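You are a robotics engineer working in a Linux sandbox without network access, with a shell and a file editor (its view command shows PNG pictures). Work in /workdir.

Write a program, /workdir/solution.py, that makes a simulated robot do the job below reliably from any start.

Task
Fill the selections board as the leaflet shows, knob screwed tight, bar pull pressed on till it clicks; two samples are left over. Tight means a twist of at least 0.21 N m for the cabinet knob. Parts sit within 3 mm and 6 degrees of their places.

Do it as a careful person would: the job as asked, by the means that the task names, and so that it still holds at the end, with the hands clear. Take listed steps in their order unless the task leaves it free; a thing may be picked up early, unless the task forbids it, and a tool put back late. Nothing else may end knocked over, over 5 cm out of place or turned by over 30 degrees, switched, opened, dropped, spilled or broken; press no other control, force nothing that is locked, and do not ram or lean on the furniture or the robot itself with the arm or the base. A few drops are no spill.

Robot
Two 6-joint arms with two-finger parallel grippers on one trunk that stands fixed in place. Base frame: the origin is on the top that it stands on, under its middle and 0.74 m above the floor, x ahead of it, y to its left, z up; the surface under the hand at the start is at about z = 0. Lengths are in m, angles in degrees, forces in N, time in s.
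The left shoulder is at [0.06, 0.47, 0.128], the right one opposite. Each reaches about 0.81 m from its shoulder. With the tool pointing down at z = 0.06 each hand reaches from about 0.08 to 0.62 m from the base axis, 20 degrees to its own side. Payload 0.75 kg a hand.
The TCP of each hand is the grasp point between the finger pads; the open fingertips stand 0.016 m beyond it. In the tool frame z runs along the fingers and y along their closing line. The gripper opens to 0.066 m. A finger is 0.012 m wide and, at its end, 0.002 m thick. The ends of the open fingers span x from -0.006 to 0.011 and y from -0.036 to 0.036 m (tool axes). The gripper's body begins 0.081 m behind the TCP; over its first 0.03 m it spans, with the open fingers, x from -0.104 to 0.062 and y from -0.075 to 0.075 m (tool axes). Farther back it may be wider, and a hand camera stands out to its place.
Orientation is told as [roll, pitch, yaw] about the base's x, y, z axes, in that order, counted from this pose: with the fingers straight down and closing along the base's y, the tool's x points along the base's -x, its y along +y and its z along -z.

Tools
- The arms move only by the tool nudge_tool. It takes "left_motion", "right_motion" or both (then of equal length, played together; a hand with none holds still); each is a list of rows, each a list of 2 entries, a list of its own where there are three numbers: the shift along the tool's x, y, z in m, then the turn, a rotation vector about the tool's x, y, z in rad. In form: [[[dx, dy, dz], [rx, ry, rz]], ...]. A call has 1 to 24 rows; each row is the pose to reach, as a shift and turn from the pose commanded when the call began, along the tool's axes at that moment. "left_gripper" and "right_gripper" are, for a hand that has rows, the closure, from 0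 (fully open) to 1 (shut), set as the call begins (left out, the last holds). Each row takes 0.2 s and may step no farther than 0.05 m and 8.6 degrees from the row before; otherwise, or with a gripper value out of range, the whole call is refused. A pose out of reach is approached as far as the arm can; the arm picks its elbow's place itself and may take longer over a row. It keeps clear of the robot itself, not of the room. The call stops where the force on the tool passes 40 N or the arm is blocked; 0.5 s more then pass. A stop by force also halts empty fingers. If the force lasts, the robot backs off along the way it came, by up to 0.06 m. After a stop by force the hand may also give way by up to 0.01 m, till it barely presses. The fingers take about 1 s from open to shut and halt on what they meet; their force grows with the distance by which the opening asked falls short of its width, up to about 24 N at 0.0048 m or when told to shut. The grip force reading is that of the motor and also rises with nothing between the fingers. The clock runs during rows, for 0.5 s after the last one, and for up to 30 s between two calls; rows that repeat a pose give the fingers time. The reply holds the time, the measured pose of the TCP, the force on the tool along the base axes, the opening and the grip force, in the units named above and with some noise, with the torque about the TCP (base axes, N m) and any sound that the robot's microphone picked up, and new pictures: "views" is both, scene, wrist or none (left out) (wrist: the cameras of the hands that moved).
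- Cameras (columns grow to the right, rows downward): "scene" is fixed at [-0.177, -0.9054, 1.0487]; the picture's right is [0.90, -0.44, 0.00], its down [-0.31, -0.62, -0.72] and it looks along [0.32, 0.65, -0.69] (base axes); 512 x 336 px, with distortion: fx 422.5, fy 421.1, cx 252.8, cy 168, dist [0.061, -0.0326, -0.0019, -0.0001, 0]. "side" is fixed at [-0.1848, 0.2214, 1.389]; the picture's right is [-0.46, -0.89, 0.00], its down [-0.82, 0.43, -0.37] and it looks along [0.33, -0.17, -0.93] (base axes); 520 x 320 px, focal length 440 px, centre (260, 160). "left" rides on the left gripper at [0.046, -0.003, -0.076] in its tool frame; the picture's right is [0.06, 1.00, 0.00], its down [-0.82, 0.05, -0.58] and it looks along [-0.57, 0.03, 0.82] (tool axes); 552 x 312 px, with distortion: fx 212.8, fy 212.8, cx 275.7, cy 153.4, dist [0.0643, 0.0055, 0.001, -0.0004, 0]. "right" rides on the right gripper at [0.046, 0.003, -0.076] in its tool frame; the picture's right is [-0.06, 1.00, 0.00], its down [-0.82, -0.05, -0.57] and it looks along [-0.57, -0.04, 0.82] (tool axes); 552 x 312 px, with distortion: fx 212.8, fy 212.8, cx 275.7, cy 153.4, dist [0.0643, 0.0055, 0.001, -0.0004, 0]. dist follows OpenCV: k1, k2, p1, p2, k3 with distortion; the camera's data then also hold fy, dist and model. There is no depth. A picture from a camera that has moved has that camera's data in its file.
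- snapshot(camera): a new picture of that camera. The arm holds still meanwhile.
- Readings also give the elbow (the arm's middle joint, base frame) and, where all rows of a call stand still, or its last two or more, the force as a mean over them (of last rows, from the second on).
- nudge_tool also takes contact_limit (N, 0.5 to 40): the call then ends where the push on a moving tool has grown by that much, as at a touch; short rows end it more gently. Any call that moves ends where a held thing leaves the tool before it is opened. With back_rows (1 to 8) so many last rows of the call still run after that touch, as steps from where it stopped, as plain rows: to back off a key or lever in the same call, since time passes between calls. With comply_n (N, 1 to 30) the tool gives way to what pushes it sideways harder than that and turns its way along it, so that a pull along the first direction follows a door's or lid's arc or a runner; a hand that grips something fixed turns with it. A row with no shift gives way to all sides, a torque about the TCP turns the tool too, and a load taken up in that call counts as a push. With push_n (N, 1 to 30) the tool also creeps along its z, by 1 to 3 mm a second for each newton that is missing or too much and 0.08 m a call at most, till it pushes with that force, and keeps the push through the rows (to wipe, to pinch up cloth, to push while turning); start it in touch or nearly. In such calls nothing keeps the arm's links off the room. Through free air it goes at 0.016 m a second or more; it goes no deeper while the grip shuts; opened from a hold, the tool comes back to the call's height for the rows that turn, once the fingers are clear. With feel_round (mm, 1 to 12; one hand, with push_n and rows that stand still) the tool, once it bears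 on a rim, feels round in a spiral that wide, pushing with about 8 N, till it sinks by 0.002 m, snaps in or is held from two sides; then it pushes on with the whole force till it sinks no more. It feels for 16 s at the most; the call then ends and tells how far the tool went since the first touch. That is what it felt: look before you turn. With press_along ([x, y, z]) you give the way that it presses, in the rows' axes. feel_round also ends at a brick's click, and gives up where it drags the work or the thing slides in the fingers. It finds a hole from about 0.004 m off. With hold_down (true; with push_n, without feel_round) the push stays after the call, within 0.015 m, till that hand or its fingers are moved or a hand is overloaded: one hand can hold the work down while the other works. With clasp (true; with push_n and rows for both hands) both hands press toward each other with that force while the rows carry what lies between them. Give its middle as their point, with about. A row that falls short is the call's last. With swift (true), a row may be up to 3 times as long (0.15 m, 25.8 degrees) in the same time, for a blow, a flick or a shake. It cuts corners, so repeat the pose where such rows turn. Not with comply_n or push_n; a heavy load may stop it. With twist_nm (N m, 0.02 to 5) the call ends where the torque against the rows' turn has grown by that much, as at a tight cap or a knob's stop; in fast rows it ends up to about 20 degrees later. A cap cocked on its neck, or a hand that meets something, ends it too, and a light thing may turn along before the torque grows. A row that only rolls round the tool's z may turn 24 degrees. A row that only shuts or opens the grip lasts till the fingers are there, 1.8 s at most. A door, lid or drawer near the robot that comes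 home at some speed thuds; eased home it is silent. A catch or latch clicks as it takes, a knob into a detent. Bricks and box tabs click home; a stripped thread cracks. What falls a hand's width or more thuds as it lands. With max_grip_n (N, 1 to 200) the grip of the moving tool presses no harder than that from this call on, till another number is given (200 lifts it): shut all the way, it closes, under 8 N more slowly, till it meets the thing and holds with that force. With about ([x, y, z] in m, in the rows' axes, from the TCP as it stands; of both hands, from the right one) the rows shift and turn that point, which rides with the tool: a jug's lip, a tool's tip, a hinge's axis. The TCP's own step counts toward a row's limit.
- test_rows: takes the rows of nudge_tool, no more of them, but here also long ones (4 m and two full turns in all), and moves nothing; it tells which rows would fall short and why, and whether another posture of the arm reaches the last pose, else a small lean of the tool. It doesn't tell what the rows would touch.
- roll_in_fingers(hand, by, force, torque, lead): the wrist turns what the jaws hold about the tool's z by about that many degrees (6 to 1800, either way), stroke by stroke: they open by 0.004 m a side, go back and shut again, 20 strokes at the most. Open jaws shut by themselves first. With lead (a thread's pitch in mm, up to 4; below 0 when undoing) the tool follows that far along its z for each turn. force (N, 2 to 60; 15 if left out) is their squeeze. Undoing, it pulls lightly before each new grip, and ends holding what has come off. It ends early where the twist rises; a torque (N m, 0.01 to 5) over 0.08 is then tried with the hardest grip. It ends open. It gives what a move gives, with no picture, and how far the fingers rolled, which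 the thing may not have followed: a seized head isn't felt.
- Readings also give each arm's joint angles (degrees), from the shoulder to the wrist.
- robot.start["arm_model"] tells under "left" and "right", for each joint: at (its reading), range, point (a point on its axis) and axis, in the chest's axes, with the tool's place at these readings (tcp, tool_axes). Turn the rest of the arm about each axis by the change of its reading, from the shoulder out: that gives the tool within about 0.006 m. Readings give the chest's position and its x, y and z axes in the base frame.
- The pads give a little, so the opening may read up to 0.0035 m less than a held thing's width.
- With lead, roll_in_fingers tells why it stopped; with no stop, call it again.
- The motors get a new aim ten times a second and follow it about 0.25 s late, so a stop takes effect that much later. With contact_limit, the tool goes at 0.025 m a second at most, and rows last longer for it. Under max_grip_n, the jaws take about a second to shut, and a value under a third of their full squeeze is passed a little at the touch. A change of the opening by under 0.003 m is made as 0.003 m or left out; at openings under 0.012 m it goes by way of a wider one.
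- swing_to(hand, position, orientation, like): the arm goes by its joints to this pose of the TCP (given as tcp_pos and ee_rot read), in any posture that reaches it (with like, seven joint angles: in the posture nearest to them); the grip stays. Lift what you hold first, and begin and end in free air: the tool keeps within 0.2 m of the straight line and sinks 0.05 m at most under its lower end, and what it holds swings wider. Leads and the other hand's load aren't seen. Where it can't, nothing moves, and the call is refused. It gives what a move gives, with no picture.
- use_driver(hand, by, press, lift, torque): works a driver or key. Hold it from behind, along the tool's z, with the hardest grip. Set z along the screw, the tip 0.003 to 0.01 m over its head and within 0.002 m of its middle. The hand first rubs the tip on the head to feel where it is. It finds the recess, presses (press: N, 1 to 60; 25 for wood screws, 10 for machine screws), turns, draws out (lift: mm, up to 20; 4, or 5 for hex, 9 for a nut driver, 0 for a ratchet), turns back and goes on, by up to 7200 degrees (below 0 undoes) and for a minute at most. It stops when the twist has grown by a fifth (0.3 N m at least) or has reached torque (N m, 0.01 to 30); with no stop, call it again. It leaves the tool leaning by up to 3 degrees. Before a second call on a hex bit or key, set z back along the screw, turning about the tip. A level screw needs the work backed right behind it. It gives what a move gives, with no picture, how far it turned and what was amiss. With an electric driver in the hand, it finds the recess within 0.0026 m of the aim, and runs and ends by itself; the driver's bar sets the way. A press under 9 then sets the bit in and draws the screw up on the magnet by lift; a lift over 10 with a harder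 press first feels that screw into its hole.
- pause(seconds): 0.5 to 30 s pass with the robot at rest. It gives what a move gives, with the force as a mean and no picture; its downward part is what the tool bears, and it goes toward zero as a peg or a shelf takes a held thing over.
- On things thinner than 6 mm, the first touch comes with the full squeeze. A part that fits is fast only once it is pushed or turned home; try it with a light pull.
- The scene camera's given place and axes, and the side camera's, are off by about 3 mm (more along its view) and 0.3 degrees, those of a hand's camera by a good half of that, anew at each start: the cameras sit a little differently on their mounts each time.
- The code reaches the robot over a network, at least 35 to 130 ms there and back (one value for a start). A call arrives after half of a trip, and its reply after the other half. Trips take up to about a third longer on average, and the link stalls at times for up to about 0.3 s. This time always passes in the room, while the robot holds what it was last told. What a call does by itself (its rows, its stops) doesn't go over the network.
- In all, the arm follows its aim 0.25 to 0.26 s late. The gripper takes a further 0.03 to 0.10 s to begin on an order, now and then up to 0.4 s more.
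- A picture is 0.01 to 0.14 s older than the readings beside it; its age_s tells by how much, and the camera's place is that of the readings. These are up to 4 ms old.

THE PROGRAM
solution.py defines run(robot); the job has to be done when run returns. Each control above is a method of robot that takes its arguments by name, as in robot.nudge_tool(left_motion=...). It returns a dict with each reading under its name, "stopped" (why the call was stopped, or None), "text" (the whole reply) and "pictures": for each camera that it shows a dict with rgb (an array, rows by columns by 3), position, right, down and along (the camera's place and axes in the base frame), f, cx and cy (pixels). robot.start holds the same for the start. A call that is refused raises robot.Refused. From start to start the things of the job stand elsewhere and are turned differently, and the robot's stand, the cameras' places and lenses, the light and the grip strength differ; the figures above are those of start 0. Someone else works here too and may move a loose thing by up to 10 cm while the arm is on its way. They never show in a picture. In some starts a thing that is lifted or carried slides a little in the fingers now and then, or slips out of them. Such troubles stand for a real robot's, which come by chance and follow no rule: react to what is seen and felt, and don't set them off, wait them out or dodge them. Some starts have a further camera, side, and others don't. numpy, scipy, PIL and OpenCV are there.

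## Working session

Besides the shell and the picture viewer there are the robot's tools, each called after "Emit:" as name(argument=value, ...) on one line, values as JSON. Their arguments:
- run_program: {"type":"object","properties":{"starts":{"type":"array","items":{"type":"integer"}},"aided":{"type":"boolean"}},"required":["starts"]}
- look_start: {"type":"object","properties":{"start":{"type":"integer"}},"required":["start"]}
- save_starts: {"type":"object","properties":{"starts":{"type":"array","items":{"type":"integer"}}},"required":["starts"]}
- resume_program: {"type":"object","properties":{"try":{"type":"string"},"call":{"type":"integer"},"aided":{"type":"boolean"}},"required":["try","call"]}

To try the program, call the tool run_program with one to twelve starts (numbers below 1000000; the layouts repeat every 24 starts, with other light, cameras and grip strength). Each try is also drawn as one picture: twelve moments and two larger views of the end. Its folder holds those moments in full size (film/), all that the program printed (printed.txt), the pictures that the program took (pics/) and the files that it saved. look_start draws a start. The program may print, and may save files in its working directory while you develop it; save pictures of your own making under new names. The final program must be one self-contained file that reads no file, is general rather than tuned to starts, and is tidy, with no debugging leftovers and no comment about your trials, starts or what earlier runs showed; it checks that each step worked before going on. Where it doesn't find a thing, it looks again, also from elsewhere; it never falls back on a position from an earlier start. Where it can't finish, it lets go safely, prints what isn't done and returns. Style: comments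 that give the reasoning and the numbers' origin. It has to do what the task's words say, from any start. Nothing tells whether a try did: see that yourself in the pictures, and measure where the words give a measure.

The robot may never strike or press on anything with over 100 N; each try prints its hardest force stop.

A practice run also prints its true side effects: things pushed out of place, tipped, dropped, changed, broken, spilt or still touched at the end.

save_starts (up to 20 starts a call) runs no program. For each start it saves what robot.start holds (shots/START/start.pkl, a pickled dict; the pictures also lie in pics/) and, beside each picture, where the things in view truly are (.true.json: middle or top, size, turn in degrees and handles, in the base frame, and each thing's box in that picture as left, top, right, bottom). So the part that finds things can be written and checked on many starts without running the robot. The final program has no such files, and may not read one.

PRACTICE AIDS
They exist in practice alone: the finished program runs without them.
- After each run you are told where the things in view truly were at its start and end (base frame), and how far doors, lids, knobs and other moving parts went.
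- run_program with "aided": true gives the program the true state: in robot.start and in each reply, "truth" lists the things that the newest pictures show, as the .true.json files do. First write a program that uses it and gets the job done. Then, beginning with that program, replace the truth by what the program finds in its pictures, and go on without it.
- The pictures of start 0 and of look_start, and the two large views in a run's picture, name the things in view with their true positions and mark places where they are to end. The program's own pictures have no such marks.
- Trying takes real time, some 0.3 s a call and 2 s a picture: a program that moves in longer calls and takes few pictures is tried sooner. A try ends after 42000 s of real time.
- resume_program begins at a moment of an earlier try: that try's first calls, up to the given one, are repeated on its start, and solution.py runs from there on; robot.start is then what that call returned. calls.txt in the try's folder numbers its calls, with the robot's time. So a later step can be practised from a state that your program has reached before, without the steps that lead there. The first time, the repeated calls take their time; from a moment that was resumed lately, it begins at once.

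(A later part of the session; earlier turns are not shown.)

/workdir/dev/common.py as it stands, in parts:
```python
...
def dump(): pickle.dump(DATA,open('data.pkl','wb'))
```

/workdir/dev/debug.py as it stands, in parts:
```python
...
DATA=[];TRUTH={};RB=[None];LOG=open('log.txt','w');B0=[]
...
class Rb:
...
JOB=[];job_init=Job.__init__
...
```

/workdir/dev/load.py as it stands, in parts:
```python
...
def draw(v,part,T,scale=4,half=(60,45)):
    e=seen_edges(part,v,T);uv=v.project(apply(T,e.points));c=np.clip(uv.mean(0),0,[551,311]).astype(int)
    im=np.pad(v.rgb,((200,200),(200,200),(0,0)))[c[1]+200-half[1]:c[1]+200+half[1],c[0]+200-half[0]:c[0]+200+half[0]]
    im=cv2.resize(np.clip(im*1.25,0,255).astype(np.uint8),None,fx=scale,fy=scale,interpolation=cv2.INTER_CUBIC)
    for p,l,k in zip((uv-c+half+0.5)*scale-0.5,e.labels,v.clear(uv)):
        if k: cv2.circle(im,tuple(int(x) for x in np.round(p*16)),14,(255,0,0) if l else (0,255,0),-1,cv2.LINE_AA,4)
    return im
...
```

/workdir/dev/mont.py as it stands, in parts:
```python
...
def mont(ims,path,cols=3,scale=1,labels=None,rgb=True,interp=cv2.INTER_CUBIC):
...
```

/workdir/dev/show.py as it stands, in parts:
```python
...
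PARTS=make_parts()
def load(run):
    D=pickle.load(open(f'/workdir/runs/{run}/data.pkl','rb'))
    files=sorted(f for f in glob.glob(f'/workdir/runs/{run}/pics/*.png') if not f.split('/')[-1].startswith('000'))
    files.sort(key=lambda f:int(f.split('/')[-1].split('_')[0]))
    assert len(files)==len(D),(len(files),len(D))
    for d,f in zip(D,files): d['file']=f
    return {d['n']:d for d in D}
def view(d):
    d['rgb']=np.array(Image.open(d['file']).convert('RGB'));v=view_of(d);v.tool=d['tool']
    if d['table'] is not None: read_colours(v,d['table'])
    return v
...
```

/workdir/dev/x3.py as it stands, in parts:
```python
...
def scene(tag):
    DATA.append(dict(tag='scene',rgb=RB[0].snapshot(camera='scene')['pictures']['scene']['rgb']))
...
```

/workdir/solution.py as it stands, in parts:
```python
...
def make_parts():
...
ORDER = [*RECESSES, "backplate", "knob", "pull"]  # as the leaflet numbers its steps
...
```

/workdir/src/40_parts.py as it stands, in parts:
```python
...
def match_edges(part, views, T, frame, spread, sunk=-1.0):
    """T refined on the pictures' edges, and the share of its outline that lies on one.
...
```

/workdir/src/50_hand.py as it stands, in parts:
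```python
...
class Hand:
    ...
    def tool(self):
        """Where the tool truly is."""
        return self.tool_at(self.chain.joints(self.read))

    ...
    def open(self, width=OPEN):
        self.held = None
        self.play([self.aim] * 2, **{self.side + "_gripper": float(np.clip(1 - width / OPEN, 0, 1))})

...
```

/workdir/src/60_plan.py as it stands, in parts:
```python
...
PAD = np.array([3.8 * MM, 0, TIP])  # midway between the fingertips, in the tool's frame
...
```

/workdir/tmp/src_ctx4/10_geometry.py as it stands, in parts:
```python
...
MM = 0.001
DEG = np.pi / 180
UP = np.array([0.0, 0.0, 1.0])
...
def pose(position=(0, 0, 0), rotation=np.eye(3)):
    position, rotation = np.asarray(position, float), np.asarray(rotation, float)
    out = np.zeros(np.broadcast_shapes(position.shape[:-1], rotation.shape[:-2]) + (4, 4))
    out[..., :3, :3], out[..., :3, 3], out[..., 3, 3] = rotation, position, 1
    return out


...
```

```bash
cd /workdir && time python3 tmp/h1.py 021_start2,021_start1,021_start17,021_start7 knob 2>&1 | tail -90
```

```text
-- 021_start2 knob
549 [-0.4  0.  -1.5 -0.9 -0. ] [ 0.85  0.44 20.   34.  ] | [ 0.4  0.1 -2.3  0.1  0. ] [0.84 0.44]
553 [ 0.3 -0.3 -2.5 -0.5  0. ] [ 0.7   0.52 20.   33.  ] | [-0.4 -0.1 -1.9 -1.4  0. ] [0.6  0.48]
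556 [ 0.5 -0.1 -2.5 -0.5  0. ] [ 0.9   0.62 20.   32.  ] | [-2.2  0.1  0.6 -0.1  0. ] [0.68 0.42]
558 [ 0.5 -0.  -2.8 -0.8  0. ] [ 0.85  0.53 20.   32.  ] | [-2.   0.2  0.5  0.7  0. ] [0.83 0.33]
560 [ 0.6 -0.  -2.7 -0.4  0. ] [ 0.85  0.59 20.   32.  ] | [-2.9  0.1  0.7 -1.8  0. ] [0.64 0.36]
562 [ 0.7 -0.  -2.8 -0.4  0. ] [ 0.79  0.5  19.   32.  ] | [-1.8  0.3 -0.2 -0.7  0. ] [0.76 0.35]
570 [ 0.6 -0.1 -2.6 -0.3  0. ] [ 0.85  0.53 20.   32.  ] | [-2.3  0.   0.8  0.2  0. ] [0.75 0.35]
572 [ 0.4  0.  -2.7 -1.   0. ] [ 0.8  0.5 20.  32. ] | [-1.1  0.2 -0.   2.2  0. ] [0.79 0.25]
574 [ 0.5  0.  -2.8 -0.9  0. ] [ 0.9   0.47 20.   32.  ] | [-2.6 -0.1  0.7 -1.   0.1] [0.73 0.44]
576 [ 0.5 -0.1 -2.7 -0.8  0. ] [ 0.79  0.53 19.   32.  ] | [-2.   0.2  0.6  1.3  0. ] [0.74 0.28]
584 [ 0.5 -0.1 -2.7 -0.8  0. ] [ 0.79  0.59 19.   29.  ] | [-2.9  0.2  0.8 -1.4 -0. ] [0.81 0.33]
586 [ 0.5 -0.1 -2.6 -0.8  0. ] [ 0.8   0.62 20.   29.  ] | [-2.9  0.2  0.5 -2.2  0. ] [0.67 0.36]
588 [ 0.6 -0.  -2.9 -0.7  0. ] [ 0.79  0.62 19.   29.  ] | [-1.2  0.2  0.1  2.2  0.1] [0.75 0.25]
590 [ 0.5 -0.  -2.8 -0.8  0. ] [ 0.85  0.59 20.   29.  ] | [-2.8  0.3  0.8 -1.4 -0. ] [0.76 0.32]
598 [ 0.6 -0.1 -2.8 -0.4  0. ] [ 0.74  0.6  19.   30.  ] | [-2.5  0.2  0.3 -1.4  0. ] [0.71 0.38]
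600 [ 0.5 -0.1 -2.7 -0.6  0. ] [ 0.74  0.55 19.   29.  ] | [-1.3  0.2  0.2  2.2  0. ] [0.64 0.25]
602 [ 0.6 -0.1 -2.8 -0.7  0. ] [ 0.68  0.62 19.   29.  ] | [-3.4  0.   0.8 -2.8 -0. ] [0.62 0.44]
604 [ 0.5 -0.  -2.8 -0.6  0. ] [ 0.79  0.52 19.   29.  ] | [-2.4  0.2  0.1 -1.3  0. ] [0.71 0.44]
612 [ 0.5 -0.1 -2.8 -0.8  0. ] [ 0.74  0.62 19.   29.  ] | [-1.6  0.3  0.3  1.9  0.1] [0.78 0.29]
614 [ 0.4 -0.  -2.7 -1.   0. ] [ 0.75  0.48 20.   29.  ] | [-2.   0.3 -0.1 -0.5  0. ] [0.9  0.31]
616 [ 0.3 -0.1 -2.4 -0.8  0. ] [ 0.74  0.5  19.   30.  ] | [-1.8  0.6 -0.2 -0.   0. ] [0.74 0.31]
618 [ 0.2 -0.2 -2.2 -0.6  0. ] [ 0.68  0.55 19.   31.  ] | [-1.6  0.2 -0.4 -0.1 -0. ] [0.76 0.38]
-- 021_start1 knob
448 [-0.1 -0.1 -0.6  0.1  0. ] [ 0.74  0.92 23.   36.  ] | [ 0.2 -0.1 -0.9  0.5 -0. ] [0.74 0.92]
452 [ 0.4 -0.1 -1.5  0.3  0. ] [ 0.96  0.81 23.   36.  ] | [ 0.2 -0.2 -1.2  0.2  0. ] [0.96 0.81]
455 [ 0.5 -0.2 -1.7  0.2  0. ] [ 0.96  0.92 23.   36.  ] | [-1.2 -0.2 -0.4 -1.6 -0. ] [0.64 0.89]
457 [ 0.5 -0.2 -1.8  0.2  0. ] [ 1.    0.92 23.   36.  ] | [  8.4   0.1 -11.7  -0.7   0. ] [0.4  0.79]
459 [ 0.6 -0.2 -1.8  0.3  0. ] [ 1.    0.89 23.   36.  ] | [  6.8   0.2 -10.4  -2.4  -0. ] [0.4  0.62]
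467 [ 1.4 -0.2 -2.1  3.   0. ] [ 1.    0.97 28.   33.  ] | [-2.6  0.2  1.2 -1.2 -0.1] [0.64 0.68]
-- 021_start17 knob
497 [-0.4 -0.   0.7 -0.1  0. ] [ 0.95  0.97 22.   36.  ] | [ 1.1  0.1 -2.8 -4.  -0. ] [0.43 0.72]
500 [ 0.1  0.  -0.1  0.2  0. ] [ 0.91  0.83 22.   36.  ] | [-2.3 -0.2  4.   4.4  0. ] [0.83 0.15]
503 [ 0.1 -0.1 -0.6 -0.   0. ] [ 0.95  0.86 22.   36.  ] | [-3.3 -0.3  4.5  2.7 -0. ] [0.9  0.22]
505 [ 0.2 -0.1 -0.7  0.   0. ] [ 1.    0.83 22.   36.  ] | [-3.3 -0.3  4.4  2.6 -0. ] [0.96 0.19]
-- 021_start7 knob
683 [-0.2 -0.3 -1.5  0.1  0. ] [ 0.61  0.92 23.   36.  ] | [-0.3 -0.1 -4.7 -7.4 -0. ] [0.29 0.62]
687 [ 0.  -0.3 -2.4 -0.3  0. ] [ 0.91  0.92 22.   36.  ] | [-0.4 -0.3 -1.9 -0.7 -0. ] [0.91 0.83]
690 [ 0.1 -0.2 -2.6 -0.3  0. ] [ 1.    0.94 22.   36.  ] | [ 0.7 -0.1 -0.6  8.8 -0.1] [0.69 0.22]
692 [ 0.1 -0.2 -2.6 -0.3  0. ] [ 1.    0.94 22.   36.  ] | [-2.  -0.2  0.4  1.4 -0. ] [0.8  0.42]
694 [ 0.  -0.2 -2.5 -0.4  0. ] [ 1.    0.92 22.   36.  ] | [-2.2 -0.3  0.5  0.9 -0. ] [0.78 0.45]
696 [-0.  -0.2 -2.5 -0.5  0. ] [ 1.    0.94 22.   36.  ] | [-1.8 -0.2  0.4  2.2 -0. ] [0.86 0.36]
real	0m5.773s
user	0m5.843s
sys	0m0.119s
```

```bash
cd /workdir && cat > tmp/k1.py <<'EOF'
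exec(open('/workdir/dev/show.py').read().split("if __name__")[0])
ims=[]
for run,n in [('021_start2',560),('021_start7',692),('021_start17',505)]:
    d=load(run)[n];v=view(d);part=PARTS['knob']
    first=[x for x in load(run).values() if x['held']=='knob'][0]['first_grip']
    expected=v.tool@first;pads=v.tool@pose(PAD-4*MM*UP)
    spread=np.array([2*MM,0.5*MM,2*MM,0.5*DEG,3*DEG,0.7*DEG])
    f,s=match_edges(part,[v],expected,pads,spread)
    ims.append(draw(v,part,f,4,(70,55)))
    v2=view(d);v2.hidden[:]=1
    ims.append(draw(v2,part,f,4,(70,55)))
mont(ims[::2]+ims[1::2],'/workdir/tmp/a.png',3)
EOF
python3 tmp/k1.py; grep -n -A60 'plan knob' runs/021_start2/log.txt | grep -v 'lead' | head -90
```

```text
352:536 plan knob right 0.9 lean 0 0 open [50. 50.] True [  26.    1.  130.    2.   49.   -8.   53.   33.   72.    2.   75. -101.]
354-541 loose knob [-0.6  1.5  1.4 -0.   0.   0. ] 1.63
357-544 loose knob [ 0.6  0.4 -2.3 -0.   0.   0. ] 1.54
359-546 loose knob [-0.2 -0.2  0.2 -0.   0.  -0. ] 1.58
360-546 take knob right [ 0.1 -0.3 -1.1  0.1 -0.1  0.1] 4
361-549   held [-0.1 -0.2 -1.2 -0.1 -0.   0. ] 0.6 0.52
362-553   held [ 0.3 -0.1 -1.7 -0.1  0.2  0. ] 0.68 0.56
363-553   board 4 [ 0.2  0.4  0.4 -0.  -0.  -0.1] 0.88
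365-556   held [ 0.8 -0.2 -2.2 -0.   0.4  0. ] 0.72 0.52
366-556   board 1 [ 0.1  0.4  0.4 -0.1 -0.  -0. ] 0.83
368-556  hover [ 1.2 -1.   0.  -0.2 -0.4 -0.1]
369-558   held [ 0.9 -0.1 -2.4 -0.   0.5  0. ] 0.72 0.72
370-558   board 1 [ 0.2  0.4  0.4 -0.1 -0.  -0. ] 0.85
372-558  hover [ 0.6 -1.   0.6 -0.3  0.1 -0. ]
373-560   held [ 1.  -0.2 -2.3 -0.1  0.8  0. ] 0.72 0.48
374-560   board 1 [ 0.1  0.3  0.2 -0.1 -0.1 -0.1] 0.82
376-560  hover [ 1.   0.7 -0.6 -0.2 -0.2  0.2]
377-562   held [ 0.9 -0.2 -2.3 -0.1  0.7  0. ] 0.72 0.56
378-562   board 1 [ 0.2  0.4  0.4 -0.1 -0.  -0.1] 0.82
380-562  hover [ 0.4 -0.6 -2.2 -0.1  0.3 -0. ]
381-566 pushed knob -1.2 [5.2 4.9 9.3] 
382-570   held [ 0.8 -0.3 -2.1 -0.1  0.8  0. ] 0.68 0.52
383-570   board 1 [ 0.1  0.3  0.5 -0.1 -0.  -0.1] 0.84
385-570  hover [-1.9  0.4 -0.1  0.1 -0.1 -0. ]
386-572   held [ 0.7 -0.2 -2.3 -0.  -0.   0. ] 0.72 0.56
387-572   board 1 [ 0.2  0.3  0.4 -0.1 -0.1 -0.1] 0.83
389-572  hover [-0.3 -0.3  1.4  0.6  0.5 -0.3]
390-574   held [ 0.6 -0.1 -2.4 -0.  -0.2  0. ] 0.72 0.6
391-574   board 1 [ 0.1  0.4  0.5 -0.1 -0.1 -0.1] 0.82
393-574  hover [0.3 1.3 0.9 0.  0.3 0.2]
394-576   held [ 0.7 -0.1 -2.4 -0.  -0.   0. ] 0.72 0.52
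395-576   board 1 [ 0.1  0.4  0.4 -0.1 -0.  -0.1] 0.83
397-576  hover [ 0.5 -0.6 -0.4 -0.3 -0.1 -0.1]
398-580 pushed knob -1.1 [ 2.2  2.  10.1] 
399-584   held [ 0.8 -0.3 -2.2 -0.1  0.6  0. ] 0.68 0.6
400-584   board 1 [ 0.   0.4  0.5 -0.1 -0.  -0.1] 0.82
402-584  hover [ 0.4 -0.5 -0.1 -0.3 -0.5 -0. ]
403-586   held [ 0.9 -0.3 -2.2 -0.1  0.6  0. ] 0.68 0.56
404-586   board 1 [ 0.2  0.4  0.3 -0.1 -0.  -0.1] 0.83
406-586  hover [-0.8 -0.2 -0.4 -0.2  0.1 -0.1]
407-588   held [ 0.9 -0.2 -2.3 -0.1  0.7  0. ] 0.68 0.52
408-588   board 1 [ 0.1  0.5  0.4 -0.1 -0.  -0.1] 0.83
410-588  hover [ 0.5 -0.5  0.5 -0.  -0.1  0.1]
411-590   held [ 0.9 -0.2 -2.3 -0.1  0.7  0. ] 0.68 0.48
412-590   board 1 [ 0.1  0.5  0.3 -0.1 -0.  -0.1] 0.85
--
459:691 plan knob right 1.2 lean 0 0 open [50. 50.] True [  27.   20.  101.    2.   58.   -7.   53.   33.   72.    2.   75. -101.]
461-697 loose knob [-2.1 -0.5  0.5 -0.  -0.   0. ] 0.38
462-697 TROUBLE the knob is not where it was T[  43. -143.   45.] y-65.0 t180
463-761 survey [163.   20.5   6.8] ash:[ 55. 309.   3.]1.5 pink:[ -83. -300.   -3.]1.8 knob:[ 113. -304.   -7.]1.3 pull:[ 148. -274.    6.]1.7
464:763 plan knob right 1.1 lean 0 0 open [50. 50.] True [  28.   21.  101.    2.   58.   -7.   53.   33.   72.    2.   75. -101.]
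466-769 loose knob [-0.8 -1.8 -0.4 -0.   0.   0. ] 0.3
467-769 TROUBLE the knob is not where it was T[  43. -143.   45.] y-65.0 t180
468-833 survey [162.6  20.3   6.6] ash:[ 56. 310.   0.]1.6 pink:[ -83. -300.   -3.]1.8 knob:[  40. -143.   24.]1.3 pull:[ 149. -274.    4.]1.6
469:835 plan knob right 1.0 lean 9 0 open [50. 50.] True [  46.   24.   90.   12.   63.    7.   53.   33.   72.    2.   75. -101.]
471-840 loose knob [ 1.1  6.2 -4.7 10.9 -1.5  0.2] 0.78
472-840 TROUBLE the knob is not where it was T[  43. -143.   45.] y-65.0 t180
473-904 survey [162.6  20.5   6.9] ash:[ 55. 309.   2.]1.5 pink:[ -83. -300.   -3.]1.8 knob:[ 113. -304.   -5.]1.2 pull:[ 148. -274.    5.]1.7
474:906 plan knob right 1.1 lean 0 0 open [50. 50.] True [  28.   21.  101.    2.   58.    8.   53.   33.   72.    2.   75. -101.]
476-912 loose knob [-1.6 -0.   0.   0.  -0.   0. ] 0.5
477-912 TROUBLE the knob is not where it was T[  43. -143.   45.] y-65.0 t180
```

View /workdir/tmp/a.png

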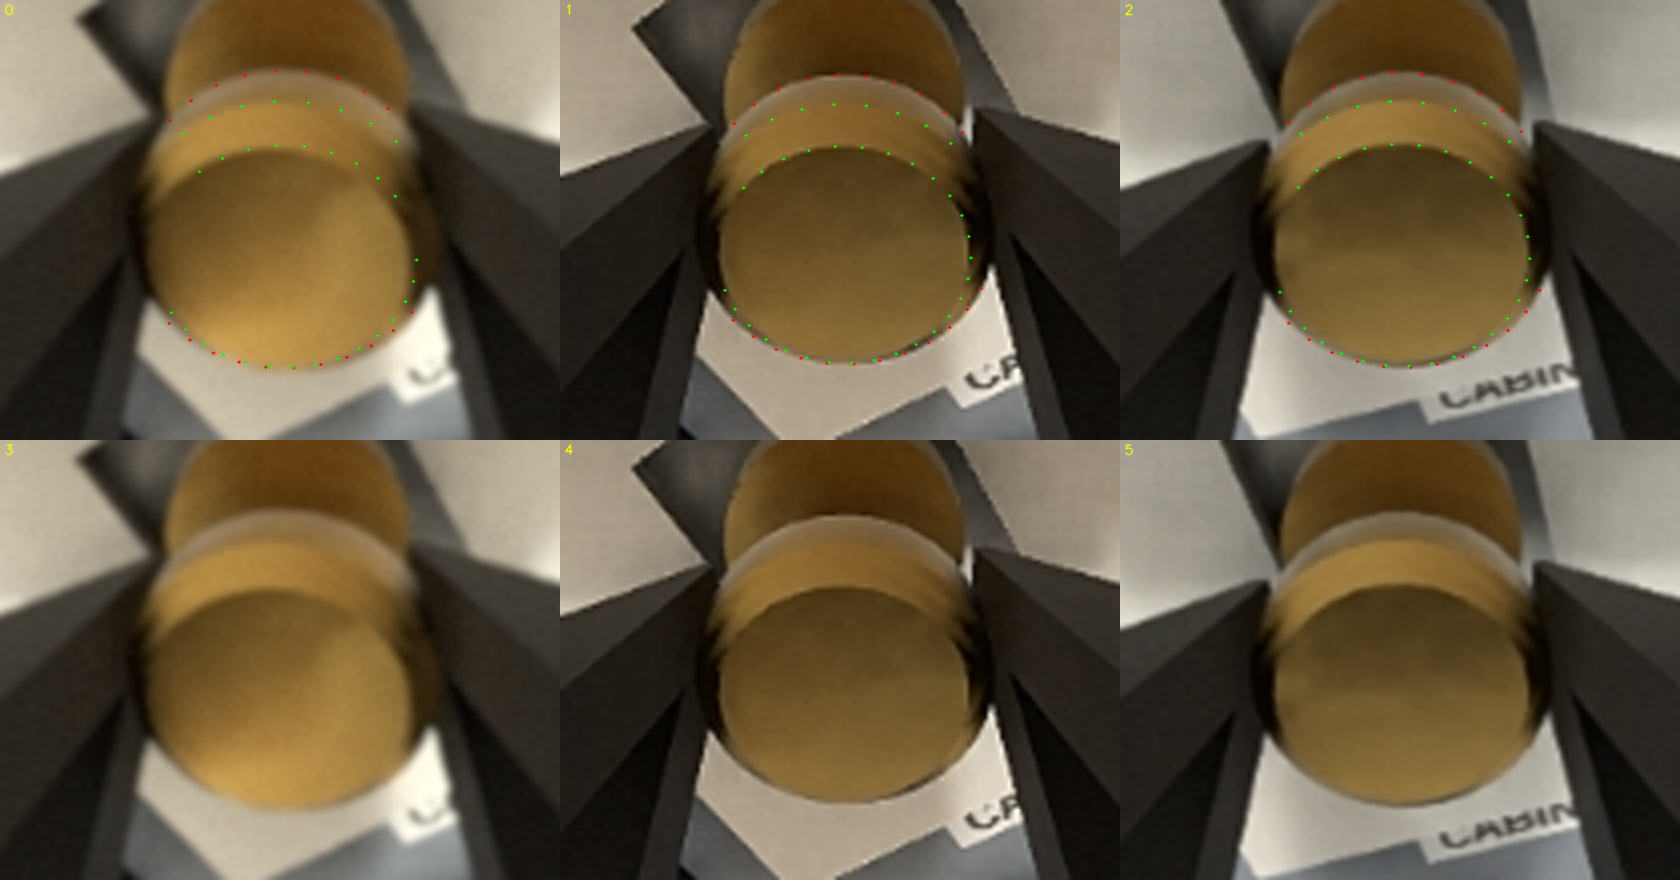

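```bash
cd /workdir && sed -n '555,570p' runs/021_start2/calls.txt | cut -c1-200; grep -E '^(55[4-9]|56[0-9]) ' runs/021_start2/moves.txt | cut -c1-220; cat src/20_camera.py | sed -n 1,144p
```

```text
555 953.1 s nudge_tool
556 953.3 s snapshot
557 957.5 s nudge_tool
558 957.6 s snapshot
559 961.8 s nudge_tool
560 961.9 s snapshot
561 966.1 s nudge_tool
562 966.3 s snapshot
563 970.5 s nudge_tool
564 971.9 s nudge_tool
565 973.3 s nudge_tool
566 974.8 s nudge_tool
567 976.6 s nudge_tool
568 978.6 s nudge_tool
569 982.6 s nudge_tool
570 982.8 s snapshot
554 949.1 nudge r 16 {} [0.3475, -0.062, 0.0779] [1.2, 1.8, 3.1] 0.0288 []
555 953.1 nudge r 17 {} [0.347, -0.0621, 0.0726] [1.5, 1.6, 2.8] 0.0288 []
557 957.5 nudge r 17 {} [0.3466, -0.0619, 0.0731] [1.1, 1.6, 3.9] 0.0288 []
559 961.8 nudge r 17 {} [0.3469, -0.0602, 0.0721] [1.5, 0.9, 3.7] 0.0288 []
561 966.1 nudge r 17 {} [0.3465, -0.0615, 0.0705] [2.6, 2.0, 4.0] 0.0288 []
563 970.5 nudge r 17 {} [0.3445, -0.0604, 0.0682] [1.9, 2.4, 8.1] 0.0288 []
564 971.9 nudge r 4 {} [0.3465, -0.0596, 0.0684] [0.8, 0.5, 3.8] 0.0288 []
565 973.3 nudge r 4 {} [0.3476, -0.0617, 0.0683] [5.8, 7.4, 9.5] 0.0288 []
566 974.8 nudge r 4 {} [0.3479, -0.063, 0.0684] [5.2, 4.9, 9.3] 0.0288 []
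567 976.6 nudge r 6 {} [0.3444, -0.0614, 0.0683] [0.3, -1.6, 9.5] 0.0288 []
568 978.6 nudge r 6 {} [0.3483, -0.0625, 0.0681] [-0.9, -3.3, 5.6] 0.0288 []
569 982.6 nudge r 17 {} [0.344, -0.0609, 0.0728] [1.9, 2.5, 3.6] 0.0288 []
# --------------------------------------------------------------------------------------
# Pictures, and fitting the edges of a known shape to them
# --------------------------------------------------------------------------------------
def sample(image, uv):
    """Bilinear look-up at pixel positions of shape (rows, columns, 2)."""
    uv = np.clip(uv, -1e4, 1e4).astype(np.float32)
    return cv2.remap(image, uv[..., 0], uv[..., 1], cv2.INTER_LINEAR,
                     borderMode=cv2.BORDER_REPLICATE)


class View:
    """One picture with its lens, the camera's pose and the pixels that the fingers hide."""

    def __init__(self, picture):
        self.rgb = np.asarray(picture["rgb"])
        axes = np.array([picture["right"], picture["down"], picture["along"]], float).T
        self.read = pose(picture["position"], Rotation.from_matrix(axes).as_matrix())
        self.pose = self.read
        self.focal = np.array([picture["f"], picture.get("fy", picture["f"])], float)
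        self.centre = np.array([picture["cx"], picture["cy"]], float)
        self.dist = np.array(picture.get("dist", np.zeros(5)), float)
        self.hidden = np.zeros(self.rgb.shape[:2], np.uint8)

    def logs(self):
        """Log brightness, warmth (red over blue) and greenness: shade changes only the first."""
        r, g, b = np.moveaxis(np.log(self.rgb.astype(np.float32) + 6), -1, 0)
        return np.dstack([(r + g + b) / 3, r - b, g - (r + b) / 2])

    def pixels(self, local):
        """Pixel positions of points in the camera's frame."""
        xy = np.clip(local[..., :2] / np.maximum(local[..., 2:], 1e-4), -2.5, 2.5)
        x, y = xy[..., 0], xy[..., 1]
        k1, k2, p1, p2, k3 = self.dist
        r = x * x + y * y
        gain = 1 + r * (k1 + r * (k2 + r * k3))
        return self.centre + self.focal * np.stack(
            [x * gain + 2 * p1 * x * y + p2 * (r + 2 * x * x),
             y * gain + 2 * p2 * x * y + p1 * (r + 2 * y * y)], axis=-1)

    def project(self, points):
        return self.pixels((points - self.pose[:3, 3]) @ self.pose[:3, :3])

    def clear(self, uv, border=3):
        """Which pixel positions are in the picture and not behind a finger."""
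        rows, columns = self.hidden.shape
        u, v = uv[..., 0], uv[..., 1]
        inside = (u > border) & (u < columns - 1 - border) & (v > border) & (v < rows - 1 - border)
        return inside & (self.hidden[np.clip(v, 0, rows - 1).astype(int),
                                     np.clip(u, 0, columns - 1).astype(int)] == 0)

    def normals(self, T, edges):
        """Pixels of the edges of a body at T in the camera's frame, and their normals."""
        local = apply(T, edges.points)
        uv = self.pixels(local)
        along = self.pixels(local + 0.1 * MM * edges.tangents @ T[:3, :3].T) - uv
        across = self.pixels(local + 0.1 * MM * edges.outward @ T[:3, :3].T) - uv
        normal = unit(along[:, ::-1] * [1, -1])
        return uv, normal * np.sign((normal * across).sum(axis=1, keepdims=True))


class Edges:
    """Points on a body's edges, each with the edge's direction, a side and a label."""

    def __init__(self, points, tangents, outward, labels=0):
        self.points = np.asarray(points, float)
        self.tangents = np.broadcast_to(tangents, self.points.shape)
        self.outward = np.broadcast_to(outward, self.points.shape)
        self.labels = np.broadcast_to(labels, len(self.points))

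    def __len__(self):
        return len(self.points)

    def __getitem__(self, keep):
        return Edges(self.points[keep], self.tangents[keep], self.outward[keep], self.labels[keep])

    @staticmethod
    def joined(parts):
        return Edges(*(np.concatenate([getattr(part, name) for part in parts])
                       for name in ("points", "tangents", "outward", "labels")))


def rectangle(length, width):
    return np.array([[-1, -1], [1, -1], [1, 1], [-1, 1]]) * [length / 2, width / 2]


def regular(across, corners):
    """A regular polygon, anticlockwise, with one flat facing x."""
    angles = (np.arange(corners) + 0.5) * 2 * np.pi / corners
    return across / 2 / np.cos(np.pi / corners) * np.c_[np.cos(angles), np.sin(angles)]


def rim(polygon, z, spacing, side=1, label=0):
    """Edges round a level polygon; side -1 makes them face inward."""
    parts = []
    for a, b in zip(polygon, np.roll(polygon, -1, axis=0)):
        length = np.linalg.norm(b - a)
        count = max(1, int(length / spacing))
        tangent = np.r_[(b - a) / length, 0]
        along = (np.arange(count) + 0.5) / count * length
        parts.append(Edges(np.r_[a, z] + along[:, None] * tangent, tangent,
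                           side * np.cross(tangent, UP), label))
    return Edges.joined(parts)


def profiles(image, uv, normal, reach):
    """The image across each edge point, every quarter pixel, averaged along the edge."""
    steps = np.arange(-reach - 0.75, reach + 0.76, 0.25)
    line = uv[:, None] + steps[None, :, None] * normal[:, None]
    along = (normal[:, ::-1] * [1, -1])[:, None]
    values = sum(sample(image, line + k * along) for k in (-1, 0, 1)) / 3
    return steps[3:-3], values[:, 6:] - values[:, :-6]


def nearest_peak(steps, strength, reach):
    """Offset and height of the best peak in each row, near ones preferred."""
    middle = strength[:, 1:-1]
    peak = (middle >= strength[:, :-2]) & (middle > strength[:, 2:])
    best = np.argmax(np.where(peak, middle * np.exp(-0.6 * (steps[1:-1] / reach) ** 2), -9), axis=1)
    rows = np.arange(len(best))
    a, b, c = (strength[rows, best + k] for k in range(3))
    fraction = np.clip(0.5 * (a - c) / np.minimum(a - 2 * b + c, -1e-9), -1, 1)
    return steps[best + 1] + 0.25 * fraction, np.where(peak[rows, best], b, 0)


def slopes(function, size):
    """Value and Jacobian at zero of a function that takes a stack of steps."""
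    values = function(np.vstack([np.zeros(size), 1e-6 * np.eye(size)]))
    return values[0], (values[1:] - values[0]).T / 1e-6


def evolve(score, spread, rounds, first=3000, later=600):
    """Population search for the step with the best score(steps, round)."""
    random = np.random.default_rng(0)
    steps = random.normal(size=(first, len(spread))) * spread
    steps[0] = 0
    for number in range(rounds):
        prior = 0.003 * ((steps / spread) ** 2).sum(axis=1)
        elite = steps[np.argsort(prior - score(steps, number))[:40]]
        a, b, c = elite[random.integers(len(elite), size=(3, later))]
        noise = random.normal(size=a.shape) * spread * 0.05 * 0.8**number
        steps = np.vstack([elite, a + 0.45 * (b - c) + noise])
    return elite[0]
```

```bash
cd /workdir && cat >> dev/debug.py <<'EOF'
import io,zlib,base64
class Pk(pickle.Pickler):
    def persistent_id(s,o):
        if o is RB[0]: return 'robot'
        if isinstance(o,type) and globals().get(o.__name__) is o: return o.__name__
class Un(pickle.Unpickler):
    def persistent_load(s,i): return RB[0] if i=='robot' else globals()[i]
def checkpoint(tag,*things):
    S=JOB[0].scene;S.candidates=None;b=io.BytesIO();Pk(b).dump((JOB[0],things,RB[0].n,TRUTH,B0))
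    open(f'ck_{RB[0].n}_{tag}.bin','wb').write(zlib.compress(b.getvalue()))
def restore(robot,blob):
    RB[0]=Rb(robot);job,things,n,tr,b0=Un(io.BytesIO(zlib.decompress(base64.b64decode(blob)))).load()
    RB[0].n=n;TRUTH.update(tr);B0[:]=b0;JOB[:]=[job]
    for k,p in make_parts().items(): job.scene.parts[k].body=p.body
    return job,things
def marked(name):
    f=getattr(Job,name)
    def g(self,x,*a,**k):
        part=x if isinstance(x,Part) else x.hand.held
        if part.name in('backplate','knob','pull') or name=='fit': checkpoint(name+'_'+part.name,x)
        return f(self,x,*a,**k)
    setattr(Job,name,g)
for _n in('fit','set_in','make_fast'): marked(_n)
def finish():
    pickle.dump(DATA,open('data.pkl','wb'));print('calls',RB[0].n)
EOF
cat > dev/res.sh <<'EOF'
#!/bin/bash
# res.sh CHECKPOINT SCRIPT : build a solution that resumes at the checkpoint and runs go(job,*things) of SCRIPT
cd /workdir; cat src/[0-8]*.py dev/debug.py $2 > solution.py
echo "BLOB='$(base64 -w0 $1)'
def run(robot):
    job,things=restore(robot,BLOB)
    try: go(job,*things)
    finally: finish()" >> solution.py
python3 -m py_compile solution.py; ls -la solution.py
EOF
chmod +x dev/res.sh
cat > tmp/short.py <<'EOF'
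ORDER[:]=['backplate','knob','pull']
EOF
grep -n 'press\|twists\|stroke' runs/021_start{1,17,7}/log.txt | cut -c1-200 | head -90
```

```text
runs/021_start1/log.txt:378:487  stroke False 0.009549939621775822 0.0298 [-0.2  0.5  0.4] T[ 40. -95.  55.] y142.0 t0
runs/021_start1/log.txt:379:493  stroke False 0.06068642534674945 0.0292 [-0.5  0.2 -1.2] T[ 40. -95.  54.] y-154.0 t0
runs/021_start1/log.txt:380:499  stroke False 0.019712018260875937 0.0283 [-0.1  0.6 -1.9] T[ 40. -95.  53.] y-84.0 t0
runs/021_start1/log.txt:381:505  stroke False 0.011876826550743617 0.0283 [-0.4 -0.7 -2.9] T[ 40. -95.  52.] y-23.0 t0
runs/021_start1/log.txt:382:511  stroke False 0.04180249887218443 0.0283 [-0.7 -0.7 -3.6] T[ 40. -95.  52.] y37.0 t0
runs/021_start1/log.txt:383:517  stroke False 0.07186331259531822 0.0283 [-1.3 -0.7 -4.6] T[ 39. -95.  51.] y97.0 t0
runs/021_start1/log.txt:384:523  stroke False 0.06257845925555224 0.029 [-1.3 -1.1 -4.5] T[ 39. -96.  50.] y157.0 t0
runs/021_start1/log.txt:386:529  stroke True 0.0166451034118497 0.0244 [-3.3  9.8 -1.6] T[  36. -100.   50.] y21.0 t0
runs/021_start1/log.txt:387:539  twists [0.19 0.19 0.2  0.24 0.25 0.39]
runs/021_start1/log.txt:394:613  stroke False 0.15994756452106496 0.0315 [-0.3  1.5  0. ] T[ 40. -97.  49.] y17.0 t0
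runs/021_start1/log.txt:396:618  stroke True -0.03792395952601474 0.0311 [-5.2  2.9 -0.9] T[ 40. -97.  49.] y16.0 t0
runs/021_start1/log.txt:397:625  twists [0.16 0.29 0.41]
runs/021_start1/log.txt:405:699  stroke True -0.14002203015715095 0.0315 [ 0.6 -0.5  1. ] T[ 40. -97.  49.] y16.0 t0
runs/021_start1/log.txt:406:707  twists [0.14 0.27 0.34 0.55]
runs/021_start1/log.txt:501:804  press [-0.2 -0.   1.8 -0.1  0.3  0. ] [2.6 3.  7.9] 
runs/021_start1/log.txt:502:805  press [0.6 0.3 1.7 0.1 0.2 0. ] [ 0.5 -0.3 11.5] 
runs/021_start1/log.txt:503:806  press [0.6 0.5 1.6 0.2 0.1 0. ] [ 0.2  0.5 18.4] 
runs/021_start1/log.txt:504:807  press [0.6 0.7 1.6 0.3 0.1 0. ] [-3.5 -2.8 21.2] 
runs/021_start1/log.txt:506:808  press [ 0.7  1.2  0.8  0.4 -0.1 -0.1] [-4.  -3.2 20.8] heard: snap
runs/021_start17/log.txt:413:525  stroke False 0.05800676774015086 0.0292 [-0.3 -2.  -2.3] T[ 40. -95.  54.] y-116.0 t0
runs/021_start17/log.txt:414:531  stroke False 0.07223965756334663 0.029 [-0.5 -0.7 -3.3] T[ 40. -95.  53.] y-54.0 t0
runs/021_start17/log.txt:415:537  stroke False 0.039026731223459066 0.0283 [-0.5  1.5 -4. ] T[ 40. -95.  53.] y15.0 t0
runs/021_start17/log.txt:416:543  stroke False 0.04787196826274009 0.0281 [-0.5 -1.4 -4.8] T[ 40. -95.  52.] y76.0 t0
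runs/021_start17/log.txt:417:549  stroke False 0.04012927335138233 0.0283 [-0.6 -1.1 -5.5] T[ 40. -95.  51.] y136.0 t0
runs/021_start17/log.txt:418:555  stroke False 0.06774942873293069 0.0283 [-0.7 -1.6 -6. ] T[ 40. -96.  50.] y-163.0 t0
runs/021_start17/log.txt:419:561  stroke False 0.2023716372822408 0.0292 [-1.6 -1.4 -6.7] T[ 39. -96.  50.] y7.0 t0
runs/021_start17/log.txt:421:566  stroke True -0.11374631647380035 0.0292 [-3.1  0.5 -6.5] T[ 39. -96.  50.] y6.0 t0
runs/021_start17/log.txt:422:573  twists [0.16 0.3  0.42]
runs/021_start17/log.txt:531:690  press [ 0.1 -0.6  1.6 -0.1  0.1  0.2] [1.3 1.8 4.8] 
runs/021_start17/log.txt:532:691  press [ 0.2 -0.3  1.4 -0.   0.   0.1] [-1.9 -1.5  8. ] 
runs/021_start17/log.txt:533:692  press [ 0.9  0.8  1.3  0.3 -0.2  0. ] [ 2.1  1.8 14.2] 
runs/021_start17/log.txt:534:693  press [ 1.1  1.   1.4  0.4 -0.2  0. ] [-0.5 -0.5 17.2] 
runs/021_start17/log.txt:535:694  press [ 0.6  2.7  1.6  0.9 -0.5 -0.1] [ 1.6  2.8 19.5] 
runs/021_start17/log.txt:536:695  press [ 0.5  3.3  1.7  0.9 -0.6  0. ] [-0.3  2.  24.8] 
runs/021_start17/log.txt:537:696  press [ 0.4  3.3  1.7  1.1 -0.7  0. ] [ 1.1  1.2 27.2] 
runs/021_start17/log.txt:538:697  press [ 0.4  3.3  1.7  1.2 -0.8  0. ] [-0.7  0.1 29.1] 
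runs/021_start17/log.txt:539:698  press [ 0.4  3.3  1.9  1.3 -0.8  0. ] [-2.  -1.3 35.2] 
runs/021_start17/log.txt:544:768  press [0.8 0.5 1.5 0.1 0.2 0.1] [1.3 1.5 3.9] 
runs/021_start17/log.txt:545:769  press [1.3 1.  1.4 0.3 0.1 0.1] [3.8 3.6 9.7] 
runs/021_start17/log.txt:546:770  press [ 1.2  1.7  1.4  0.5 -0.1 -0.1] [ 3.3  4.8 15.5] 
runs/021_start17/log.txt:547:771  press [ 0.9  2.9  1.5  0.8 -0.2 -0. ] [ 2.   3.5 17.1] 
runs/021_start17/log.txt:548:772  press [ 0.6  4.4  1.3  1.1 -0.3 -0. ] [ 1.   4.  17.5] 
runs/021_start17/log.txt:549:773  press [ 0.4  4.8  1.4  1.3 -0.5 -0. ] [ 0.5  1.1 21.9] 
runs/021_start17/log.txt:550:774  press [ 0.4  4.7  1.4  1.3 -0.5 -0. ] [-0.3  3.3 27. ] 
runs/021_start17/log.txt:551:775  press [ 0.4  4.7  1.4  1.4 -0.6  0.1] [-0.8 -1.  30.4] 
runs/021_start17/log.txt:552:776  press [ 0.4  4.7  1.4  1.5 -0.6 -0. ] [-1.8 -1.9 33.1] 
runs/021_start17/log.txt:553:777  press [ 0.3  4.6  1.5  1.8 -0.8 -0.1] [-2.1 -1.5 38.5] 
runs/021_start17/log.txt:558:847  press [-0.  -0.8  1.5 -0.1 -0.1  0.2] [2.3 3.1 6.4] 
runs/021_start17/log.txt:559:848  press [ 0.2 -0.5  1.4 -0.  -0.3  0.2] [1.7 0.9 9.1] 
runs/021_start17/log.txt:560:849  press [ 0.6  0.3  1.4  0.3 -0.4 -0.1] [ 2.   1.5 13.3] 
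runs/021_start17/log.txt:561:850  press [ 0.6  0.4  1.4  0.3 -0.4 -0.1] [ 1.3  2.9 18. ] 
runs/021_start17/log.txt:562:851  press [ 0.5  0.5  1.4  0.6 -0.5 -0.2] [-2.1 -2.5 20.4] 
runs/021_start17/log.txt:564:852  press [ 0.4  0.8  0.4  0.5 -0.6 -0.2] [-2.4 -4.9 22.7] heard: snap
runs/021_start7/log.txt:505:716  stroke False -0.00090422585030554 0.0285 [ 0.1  1.1 -0.9] T[ 40. -95.  54.] y161.0 t0
runs/021_start7/log.txt:506:722  stroke False 0.021758926844387825 0.0282 [-0.6 -2.  -3. ] T[ 39. -95.  53.] y-138.0 t0
runs/021_start7/log.txt:507:728  stroke False 0.0939164011332229 0.0282 [-0.5 -0.8 -3.7] T[ 39. -95.  52.] y-78.0 t0
runs/021_start7/log.txt:508:734  stroke False 0.06188439933157997 0.0282 [-1.5 -1.6 -4.4] T[ 39. -96.  52.] y-18.0 t0
runs/021_start7/log.txt:509:740  stroke False 0.09427196834425337 0.0282 [-1.5 -1.3 -4.9] T[ 39. -96.  51.] y43.0 t0
runs/021_start7/log.txt:510:746  stroke False 0.1192690046703721 0.0285 [-1.5 -1.2 -5.3] T[ 39. -96.  50.] y103.0 t0
runs/021_start7/log.txt:512:752  stroke True -0.11024843736789168 0.0294 [-1.2 -1.  -5.3] T[ 38. -96.  50.] y-78.0 t0
runs/021_start7/log.txt:513:760  twists [0.18 0.29 0.31 0.39]
runs/021_start7/log.txt:572:836  press [-0.8  1.   1.4  0.   0.2  0.1] [3.6 3.6 7.4] 
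runs/021_start7/log.txt:573:837  press [-0.4  1.3  1.4  0.1  0.1  0.1] [ 2.8  3.1 11.3] 
runs/021_start7/log.txt:574:838  press [ 0.2  1.8  1.3  0.3 -0.1  0. ] [ 3.   1.9 15.5] 
runs/021_start7/log.txt:575:839  press [ 0.1  2.1  1.3  0.4 -0.2 -0. ] [-1.5 -0.5 20.4] 
runs/021_start7/log.txt:576:840  press [-0.2  3.6  1.3  0.7 -0.4 -0. ] [-3.2 -1.5 21.5] 
runs/021_start7/log.txt:577:841  press [-0.4  4.9  1.4  0.8 -0.5 -0. ] [-2.1 -0.7 23.8] 
runs/021_start7/log.txt:578:842  press [-0.5  4.9  1.4  1.  -0.7 -0.1] [-0.6  0.2 26.9] 
runs/021_start7/log.txt:579:843  press [-0.5  4.9  1.4  1.1 -0.8 -0.1] [-3.6 -1.7 31.4] 
runs/021_start7/log.txt:580:844  press [-0.6  4.9  1.4  1.4 -1.  -0.1] [-3.1 -2.4 35.8] 
runs/021_start7/log.txt:585:914  press [-0.9  0.7  2.5 -0.1  0.2 -0.1] [ 0.6 -1.1  4.2] 
runs/021_start7/log.txt:586:915  press [-0.5  1.3  1.7  0.1 -0.1 -0.2] [ 3.1  3.2 10.3] 
runs/021_start7/log.txt:587:916  press [-0.4  1.5  1.6  0.2 -0.1 -0.2] [ 1.7  2.3 13.2] 
runs/021_start7/log.txt:588:917  press [-0.5  3.   1.5  0.6 -0.4 -0.1] [ 1.2  2.9 17.5] 
runs/021_start7/log.txt:589:918  press [-0.6  3.3  1.6  0.8 -0.5 -0.1] [-0.2  0.7 18.6] 
runs/021_start7/log.txt:590:919  press [-1.   5.1  1.6  1.2 -0.4  0.1] [-0.6 -0.9 19.8] 
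runs/021_start7/log.txt:591:920  press [-1.   5.1  1.5  1.3 -0.5  0.1] [-0.5  0.5 26.7] 
runs/021_start7/log.txt:592:921  press [-1.   5.1  1.5  1.4 -0.6  0.1] [-2.7 -2.  31.8] 
runs/021_start7/log.txt:593:922  press [-1.   5.2  1.5  1.5 -0.6 -0.1] [-4.8 -1.7 35.7] 
runs/021_start7/log.txt:598:992  press [ 1.  -1.   1.5  0.   0.   0. ] [0.8 0.6 6.3] 
runs/021_start7/log.txt:599:993  press [ 1.9 -0.4  1.5  0.3 -0.3 -0.3] [ 2.5  1.9 11.6] 
runs/021_start7/log.txt:600:994  press [ 1.9 -0.3  1.4  0.3 -0.3 -0.4] [ 2.1  1.3 15.8] 
runs/021_start7/log.txt:601:995  press [ 2.  -0.3  1.4  0.5 -0.5 -0.4] [-0.5 -0.6 20.2] 
runs/021_start7/log.txt:602:996  press [ 1.9 -0.3  1.4  0.7 -0.6 -0.4] [-1.1 -0.6 22.4] 
runs/021_start7/log.txt:603:997  press [ 1.8 -0.2  1.4  0.7 -0.7 -0.4] [-1.6 -1.3 23.2] 
runs/021_start7/log.txt:604:998  press [ 1.8  0.1  1.2  0.7 -0.7 -0.4] [-4.8 -5.7 29.8] 
runs/021_start7/log.txt:606:999  press [ 1.2 -0.8  0.   0.7 -0.8 -0.6] [-4.7 -6.3 32.7] heard: snap
```

```bash
cd /workdir && python3 tmp/h1.py 021_start1,021_start17,021_start7 pull 2>&1 | tail -75; grep -n 'pushed pull' runs/021_start*/log.txt
```

```text
-- 021_start1 pull
753 [ 0.4 -0.1 -2.1  0.1 -0.1] [ 0.97  0.14 79.   74.  ] | [ 2.5 -0.1 -2.6 -2.5 -0.1] [0.81 0.14]
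756 [ 0.7 -0.2 -2.6  0.7 -0.2] [ 0.95  0.2  79.   74.  ] | [ 2.  -0.3 -3.4  0.6 -0.2] [0.95 0.26]
759 [ 0.3 -0.2 -2.1  0.3 -0. ] [ 1.    0.16 79.   75.  ] | [ 0.7 -0.3 -1.9 -0.9 -0.1] [0.88 0.25]
761 [ 0.2 -0.2 -2.   0.2 -0. ] [ 0.99  0.2  79.   75.  ] | [ 0.4 -0.2 -2.3  0.4 -0. ] [0.99 0.18]
765 [ 0.1 -0.1 -2.4 -0.1  0. ] [ 0.96  0.15 78.   75.  ] | [ 0.4 -0.1 -2.7  0.2  0. ] [0.99 0.15]
767 [ 0.  -0.1 -2.2 -0.2  0. ] [ 0.97  0.17 78.   75.  ] | [ 2.8 -0.3 -4.9  1.5 -0.3] [0.79 0.36]
769 [ 0.1 -0.1 -2.3 -0.1  0. ] [ 0.97  0.16 78.   75.  ] | [ 0.5 -0.1 -2.8  0.3  0. ] [0.99 0.15]
771 [-0.3 -0.1 -2.4 -0.8 -0. ] [ 0.9   0.17 78.   75.  ] | [ 2.7 -0.3 -4.9  1.3 -0.3] [0.81 0.36]
775 [-0.2 -0.1 -2.9 -1.   0. ] [ 0.96  0.21 78.   75.  ] | [ 0.1 -0.2 -3.3 -0.7  0. ] [0.99 0.21]
777 [-0.1 -0.1 -2.9 -1.   0.1] [ 1.   0.2 78.  75. ] | [ 0.1 -0.2 -3.3 -0.7  0. ] [1.  0.2]
779 [-0.1 -0.1 -2.9 -1.   0. ] [ 0.99  0.17 78.   75.  ] | [ 1.8 -0.2 -4.6 -0.2 -0.1] [0.75 0.28]
783 [-0.1 -0.1 -3.3 -1.   0. ] [ 0.97  0.21 78.   75.  ] | [-0.  -0.1 -3.3 -0.9  0.1] [0.99 0.21]
785 [-0.1 -0.1 -3.1 -1.   0. ] [ 0.99  0.21 78.   75.  ] | [ 0.  -0.1 -3.3 -0.9  0. ] [0.99 0.21]
787 [-0.2 -0.1 -3.  -1.2  0. ] [ 0.97  0.23 78.   75.  ] | [ 0.3 -0.2 -3.7 -0.4  0. ] [0.99 0.2 ]
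789 [-0.1 -0.1 -3.1 -1.1  0. ] [ 0.97  0.19 78.   75.  ] | [-0.1 -0.2 -3.1 -1.1  0. ] [0.97 0.19]
-- 021_start17 pull
637 [-1.  -0.1 -2.4 -1.2 -0.4] [ 0.92  0.34 79.   73.  ] | [-0.8 -0.  -2.7 -1.  -0.3] [0.91 0.34]
640 [-1.7  0.  -2.7 -3.3 -0.3] [ 0.82  0.23 78.   73.  ] | [-1.3 -0.  -3.1  0.8 -0.3] [0.96 0.15]
643 [-1.6 -0.  -2.6 -3.  -0.3] [ 0.81  0.22 78.   73.  ] | [-1.8  0.  -2.5  0.1 -0.2] [0.96 0.18]
645 [-1.5 -0.  -2.6 -3.  -0.3] [ 0.81  0.16 78.   73.  ] | [-1.8  0.  -2.5  0.1 -0.2] [0.96 0.12]
647 [-1.6 -0.  -2.5 -3.  -0.3] [ 0.81  0.21 78.   73.  ] | [-1.9  0.  -2.3  0.  -0.2] [0.95 0.19]
649 [-1.6 -0.  -2.9 -3.1 -0.3] [ 0.81  0.21 78.   72.  ] | [-1.9  0.  -2.3  0.  -0.2] [0.94 0.16]
653 [-1.6 -0.  -2.2 -3.2  0. ] [ 0.82  0.23 78.   74.  ] | [-1.9 -0.  -2.2 -0.2  0.1] [0.96 0.16]
655 [-1.6 -0.  -2.2 -3.2 -0. ] [ 0.82  0.2  78.   74.  ] | [-2.  -0.  -2.1 -0.3  0.1] [0.96 0.15]
657 [-1.6 -0.  -2.1 -3.2 -0.1] [ 0.82  0.22 78.   74.  ] | [-1.7 -0.  -2.4 -0.   0. ] [0.97 0.14]
661 [-1.6  0.  -2.3 -1.6 -0.1] [ 0.94  0.25 79.   72.  ] | [-2.1 -0.  -1.7 -2.2 -0.1] [0.99 0.25]
663 [-1.2  0.1 -2.6 -1.3 -0.1] [ 0.89  0.19 79.   72.  ] | [-1.9  0.1 -2.6 -0.5 -0. ] [0.97 0.15]
665 [-1.6  0.  -2.3 -1.6 -0.1] [ 0.92  0.26 79.   72.  ] | [-1.9  0.1 -2.6 -0.4 -0. ] [0.96 0.15]
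667 [-1.6  0.  -2.2 -1.6 -0.1] [ 0.92  0.24 79.   72.  ] | [-1.9  0.  -2.  -1.9 -0.1] [0.95 0.26]
671 [-0.9  0.  -2.8 -1.  -0.2] [ 0.65  0.35 80.   72.  ] | [ 1.2 -0.  -0.   4.4 -0.1] [0.94 0.21]
673 [-0.7  0.  -1.8 -0.4 -0.2] [ 0.66  0.29 79.   73.  ] | [ 0.3 -0.   0.1  4.8 -0.2] [0.92 0.1 ]
675 [-0.5  0.1 -0.7  0.3 -0.2] [ 0.82  0.18 79.   73.  ] | [ 2.3  0.1 -0.4  2.9 -0.2] [0.81 0.15]
-- 021_start7 pull
809 [-0.3 -0.  -2.2 -0.4 -0.3] [ 0.91  0.38 81.   73.  ] | [-0.1 -0.  -2.4 -0.3 -0.3] [0.9  0.42]
812 [ 0.6 -0.1 -3.3  0.5 -0.3] [ 0.91  0.38 79.   74.  ] | [ 0.7 -0.1 -3.3  0.5 -0.3] [0.9  0.39]
815 [ 0.5 -0.  -3.1  0.4 -0.2] [ 0.83  0.35 78.   74.  ] | [ 0.6 -0.1 -4.1  2.1 -0.3] [0.95 0.33]
817 [ 0.4 -0.  -2.8  0.  -0.2] [ 0.88  0.34 81.   73.  ] | [ 1.2 -0.  -3.2 -0.7 -0.2] [0.87 0.34]
819 [ 0.5 -0.  -3.1  0.4 -0.2] [ 0.83  0.32 78.   74.  ] | [ 1.1 -0.  -3.  -0.9 -0.2] [0.82 0.33]
821 [ 0.4 -0.  -2.9  0.2 -0.2] [ 0.88  0.38 80.   74.  ] | [ 0.6 -0.  -3.2  0.5 -0.2] [0.88 0.39]
runs/021_start1/log.txt:444:763 pushed pull -3.7 [ 0.1  0.3 17.9] 
runs/021_start1/log.txt:461:773 pushed pull -4.1 [-0.6  0.3 17.3] 
runs/021_start1/log.txt:474:781 pushed pull -3.6 [-2.9 -2.8 19.4] 
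runs/021_start1/log.txt:491:791 pushed pull -9.2 [ 1.4 -0.5  4.2] 
runs/021_start17/log.txt:478:651 pushed pull -3.1 [-1.6 -1.6 14.3] 
runs/021_start17/log.txt:491:659 pushed pull -3.1 [ 0.9  1.4 15.1] 
runs/021_start17/log.txt:508:669 pushed pull -3.0 [ 2.7  2.3 15.5] 
runs/021_start17/log.txt:521:677 pushed pull -8.6 [2.2 1.8 4.7] 
runs/021_start7/log.txt:562:823 pushed pull -9.4 [0.1 0.1 3.7] 
```

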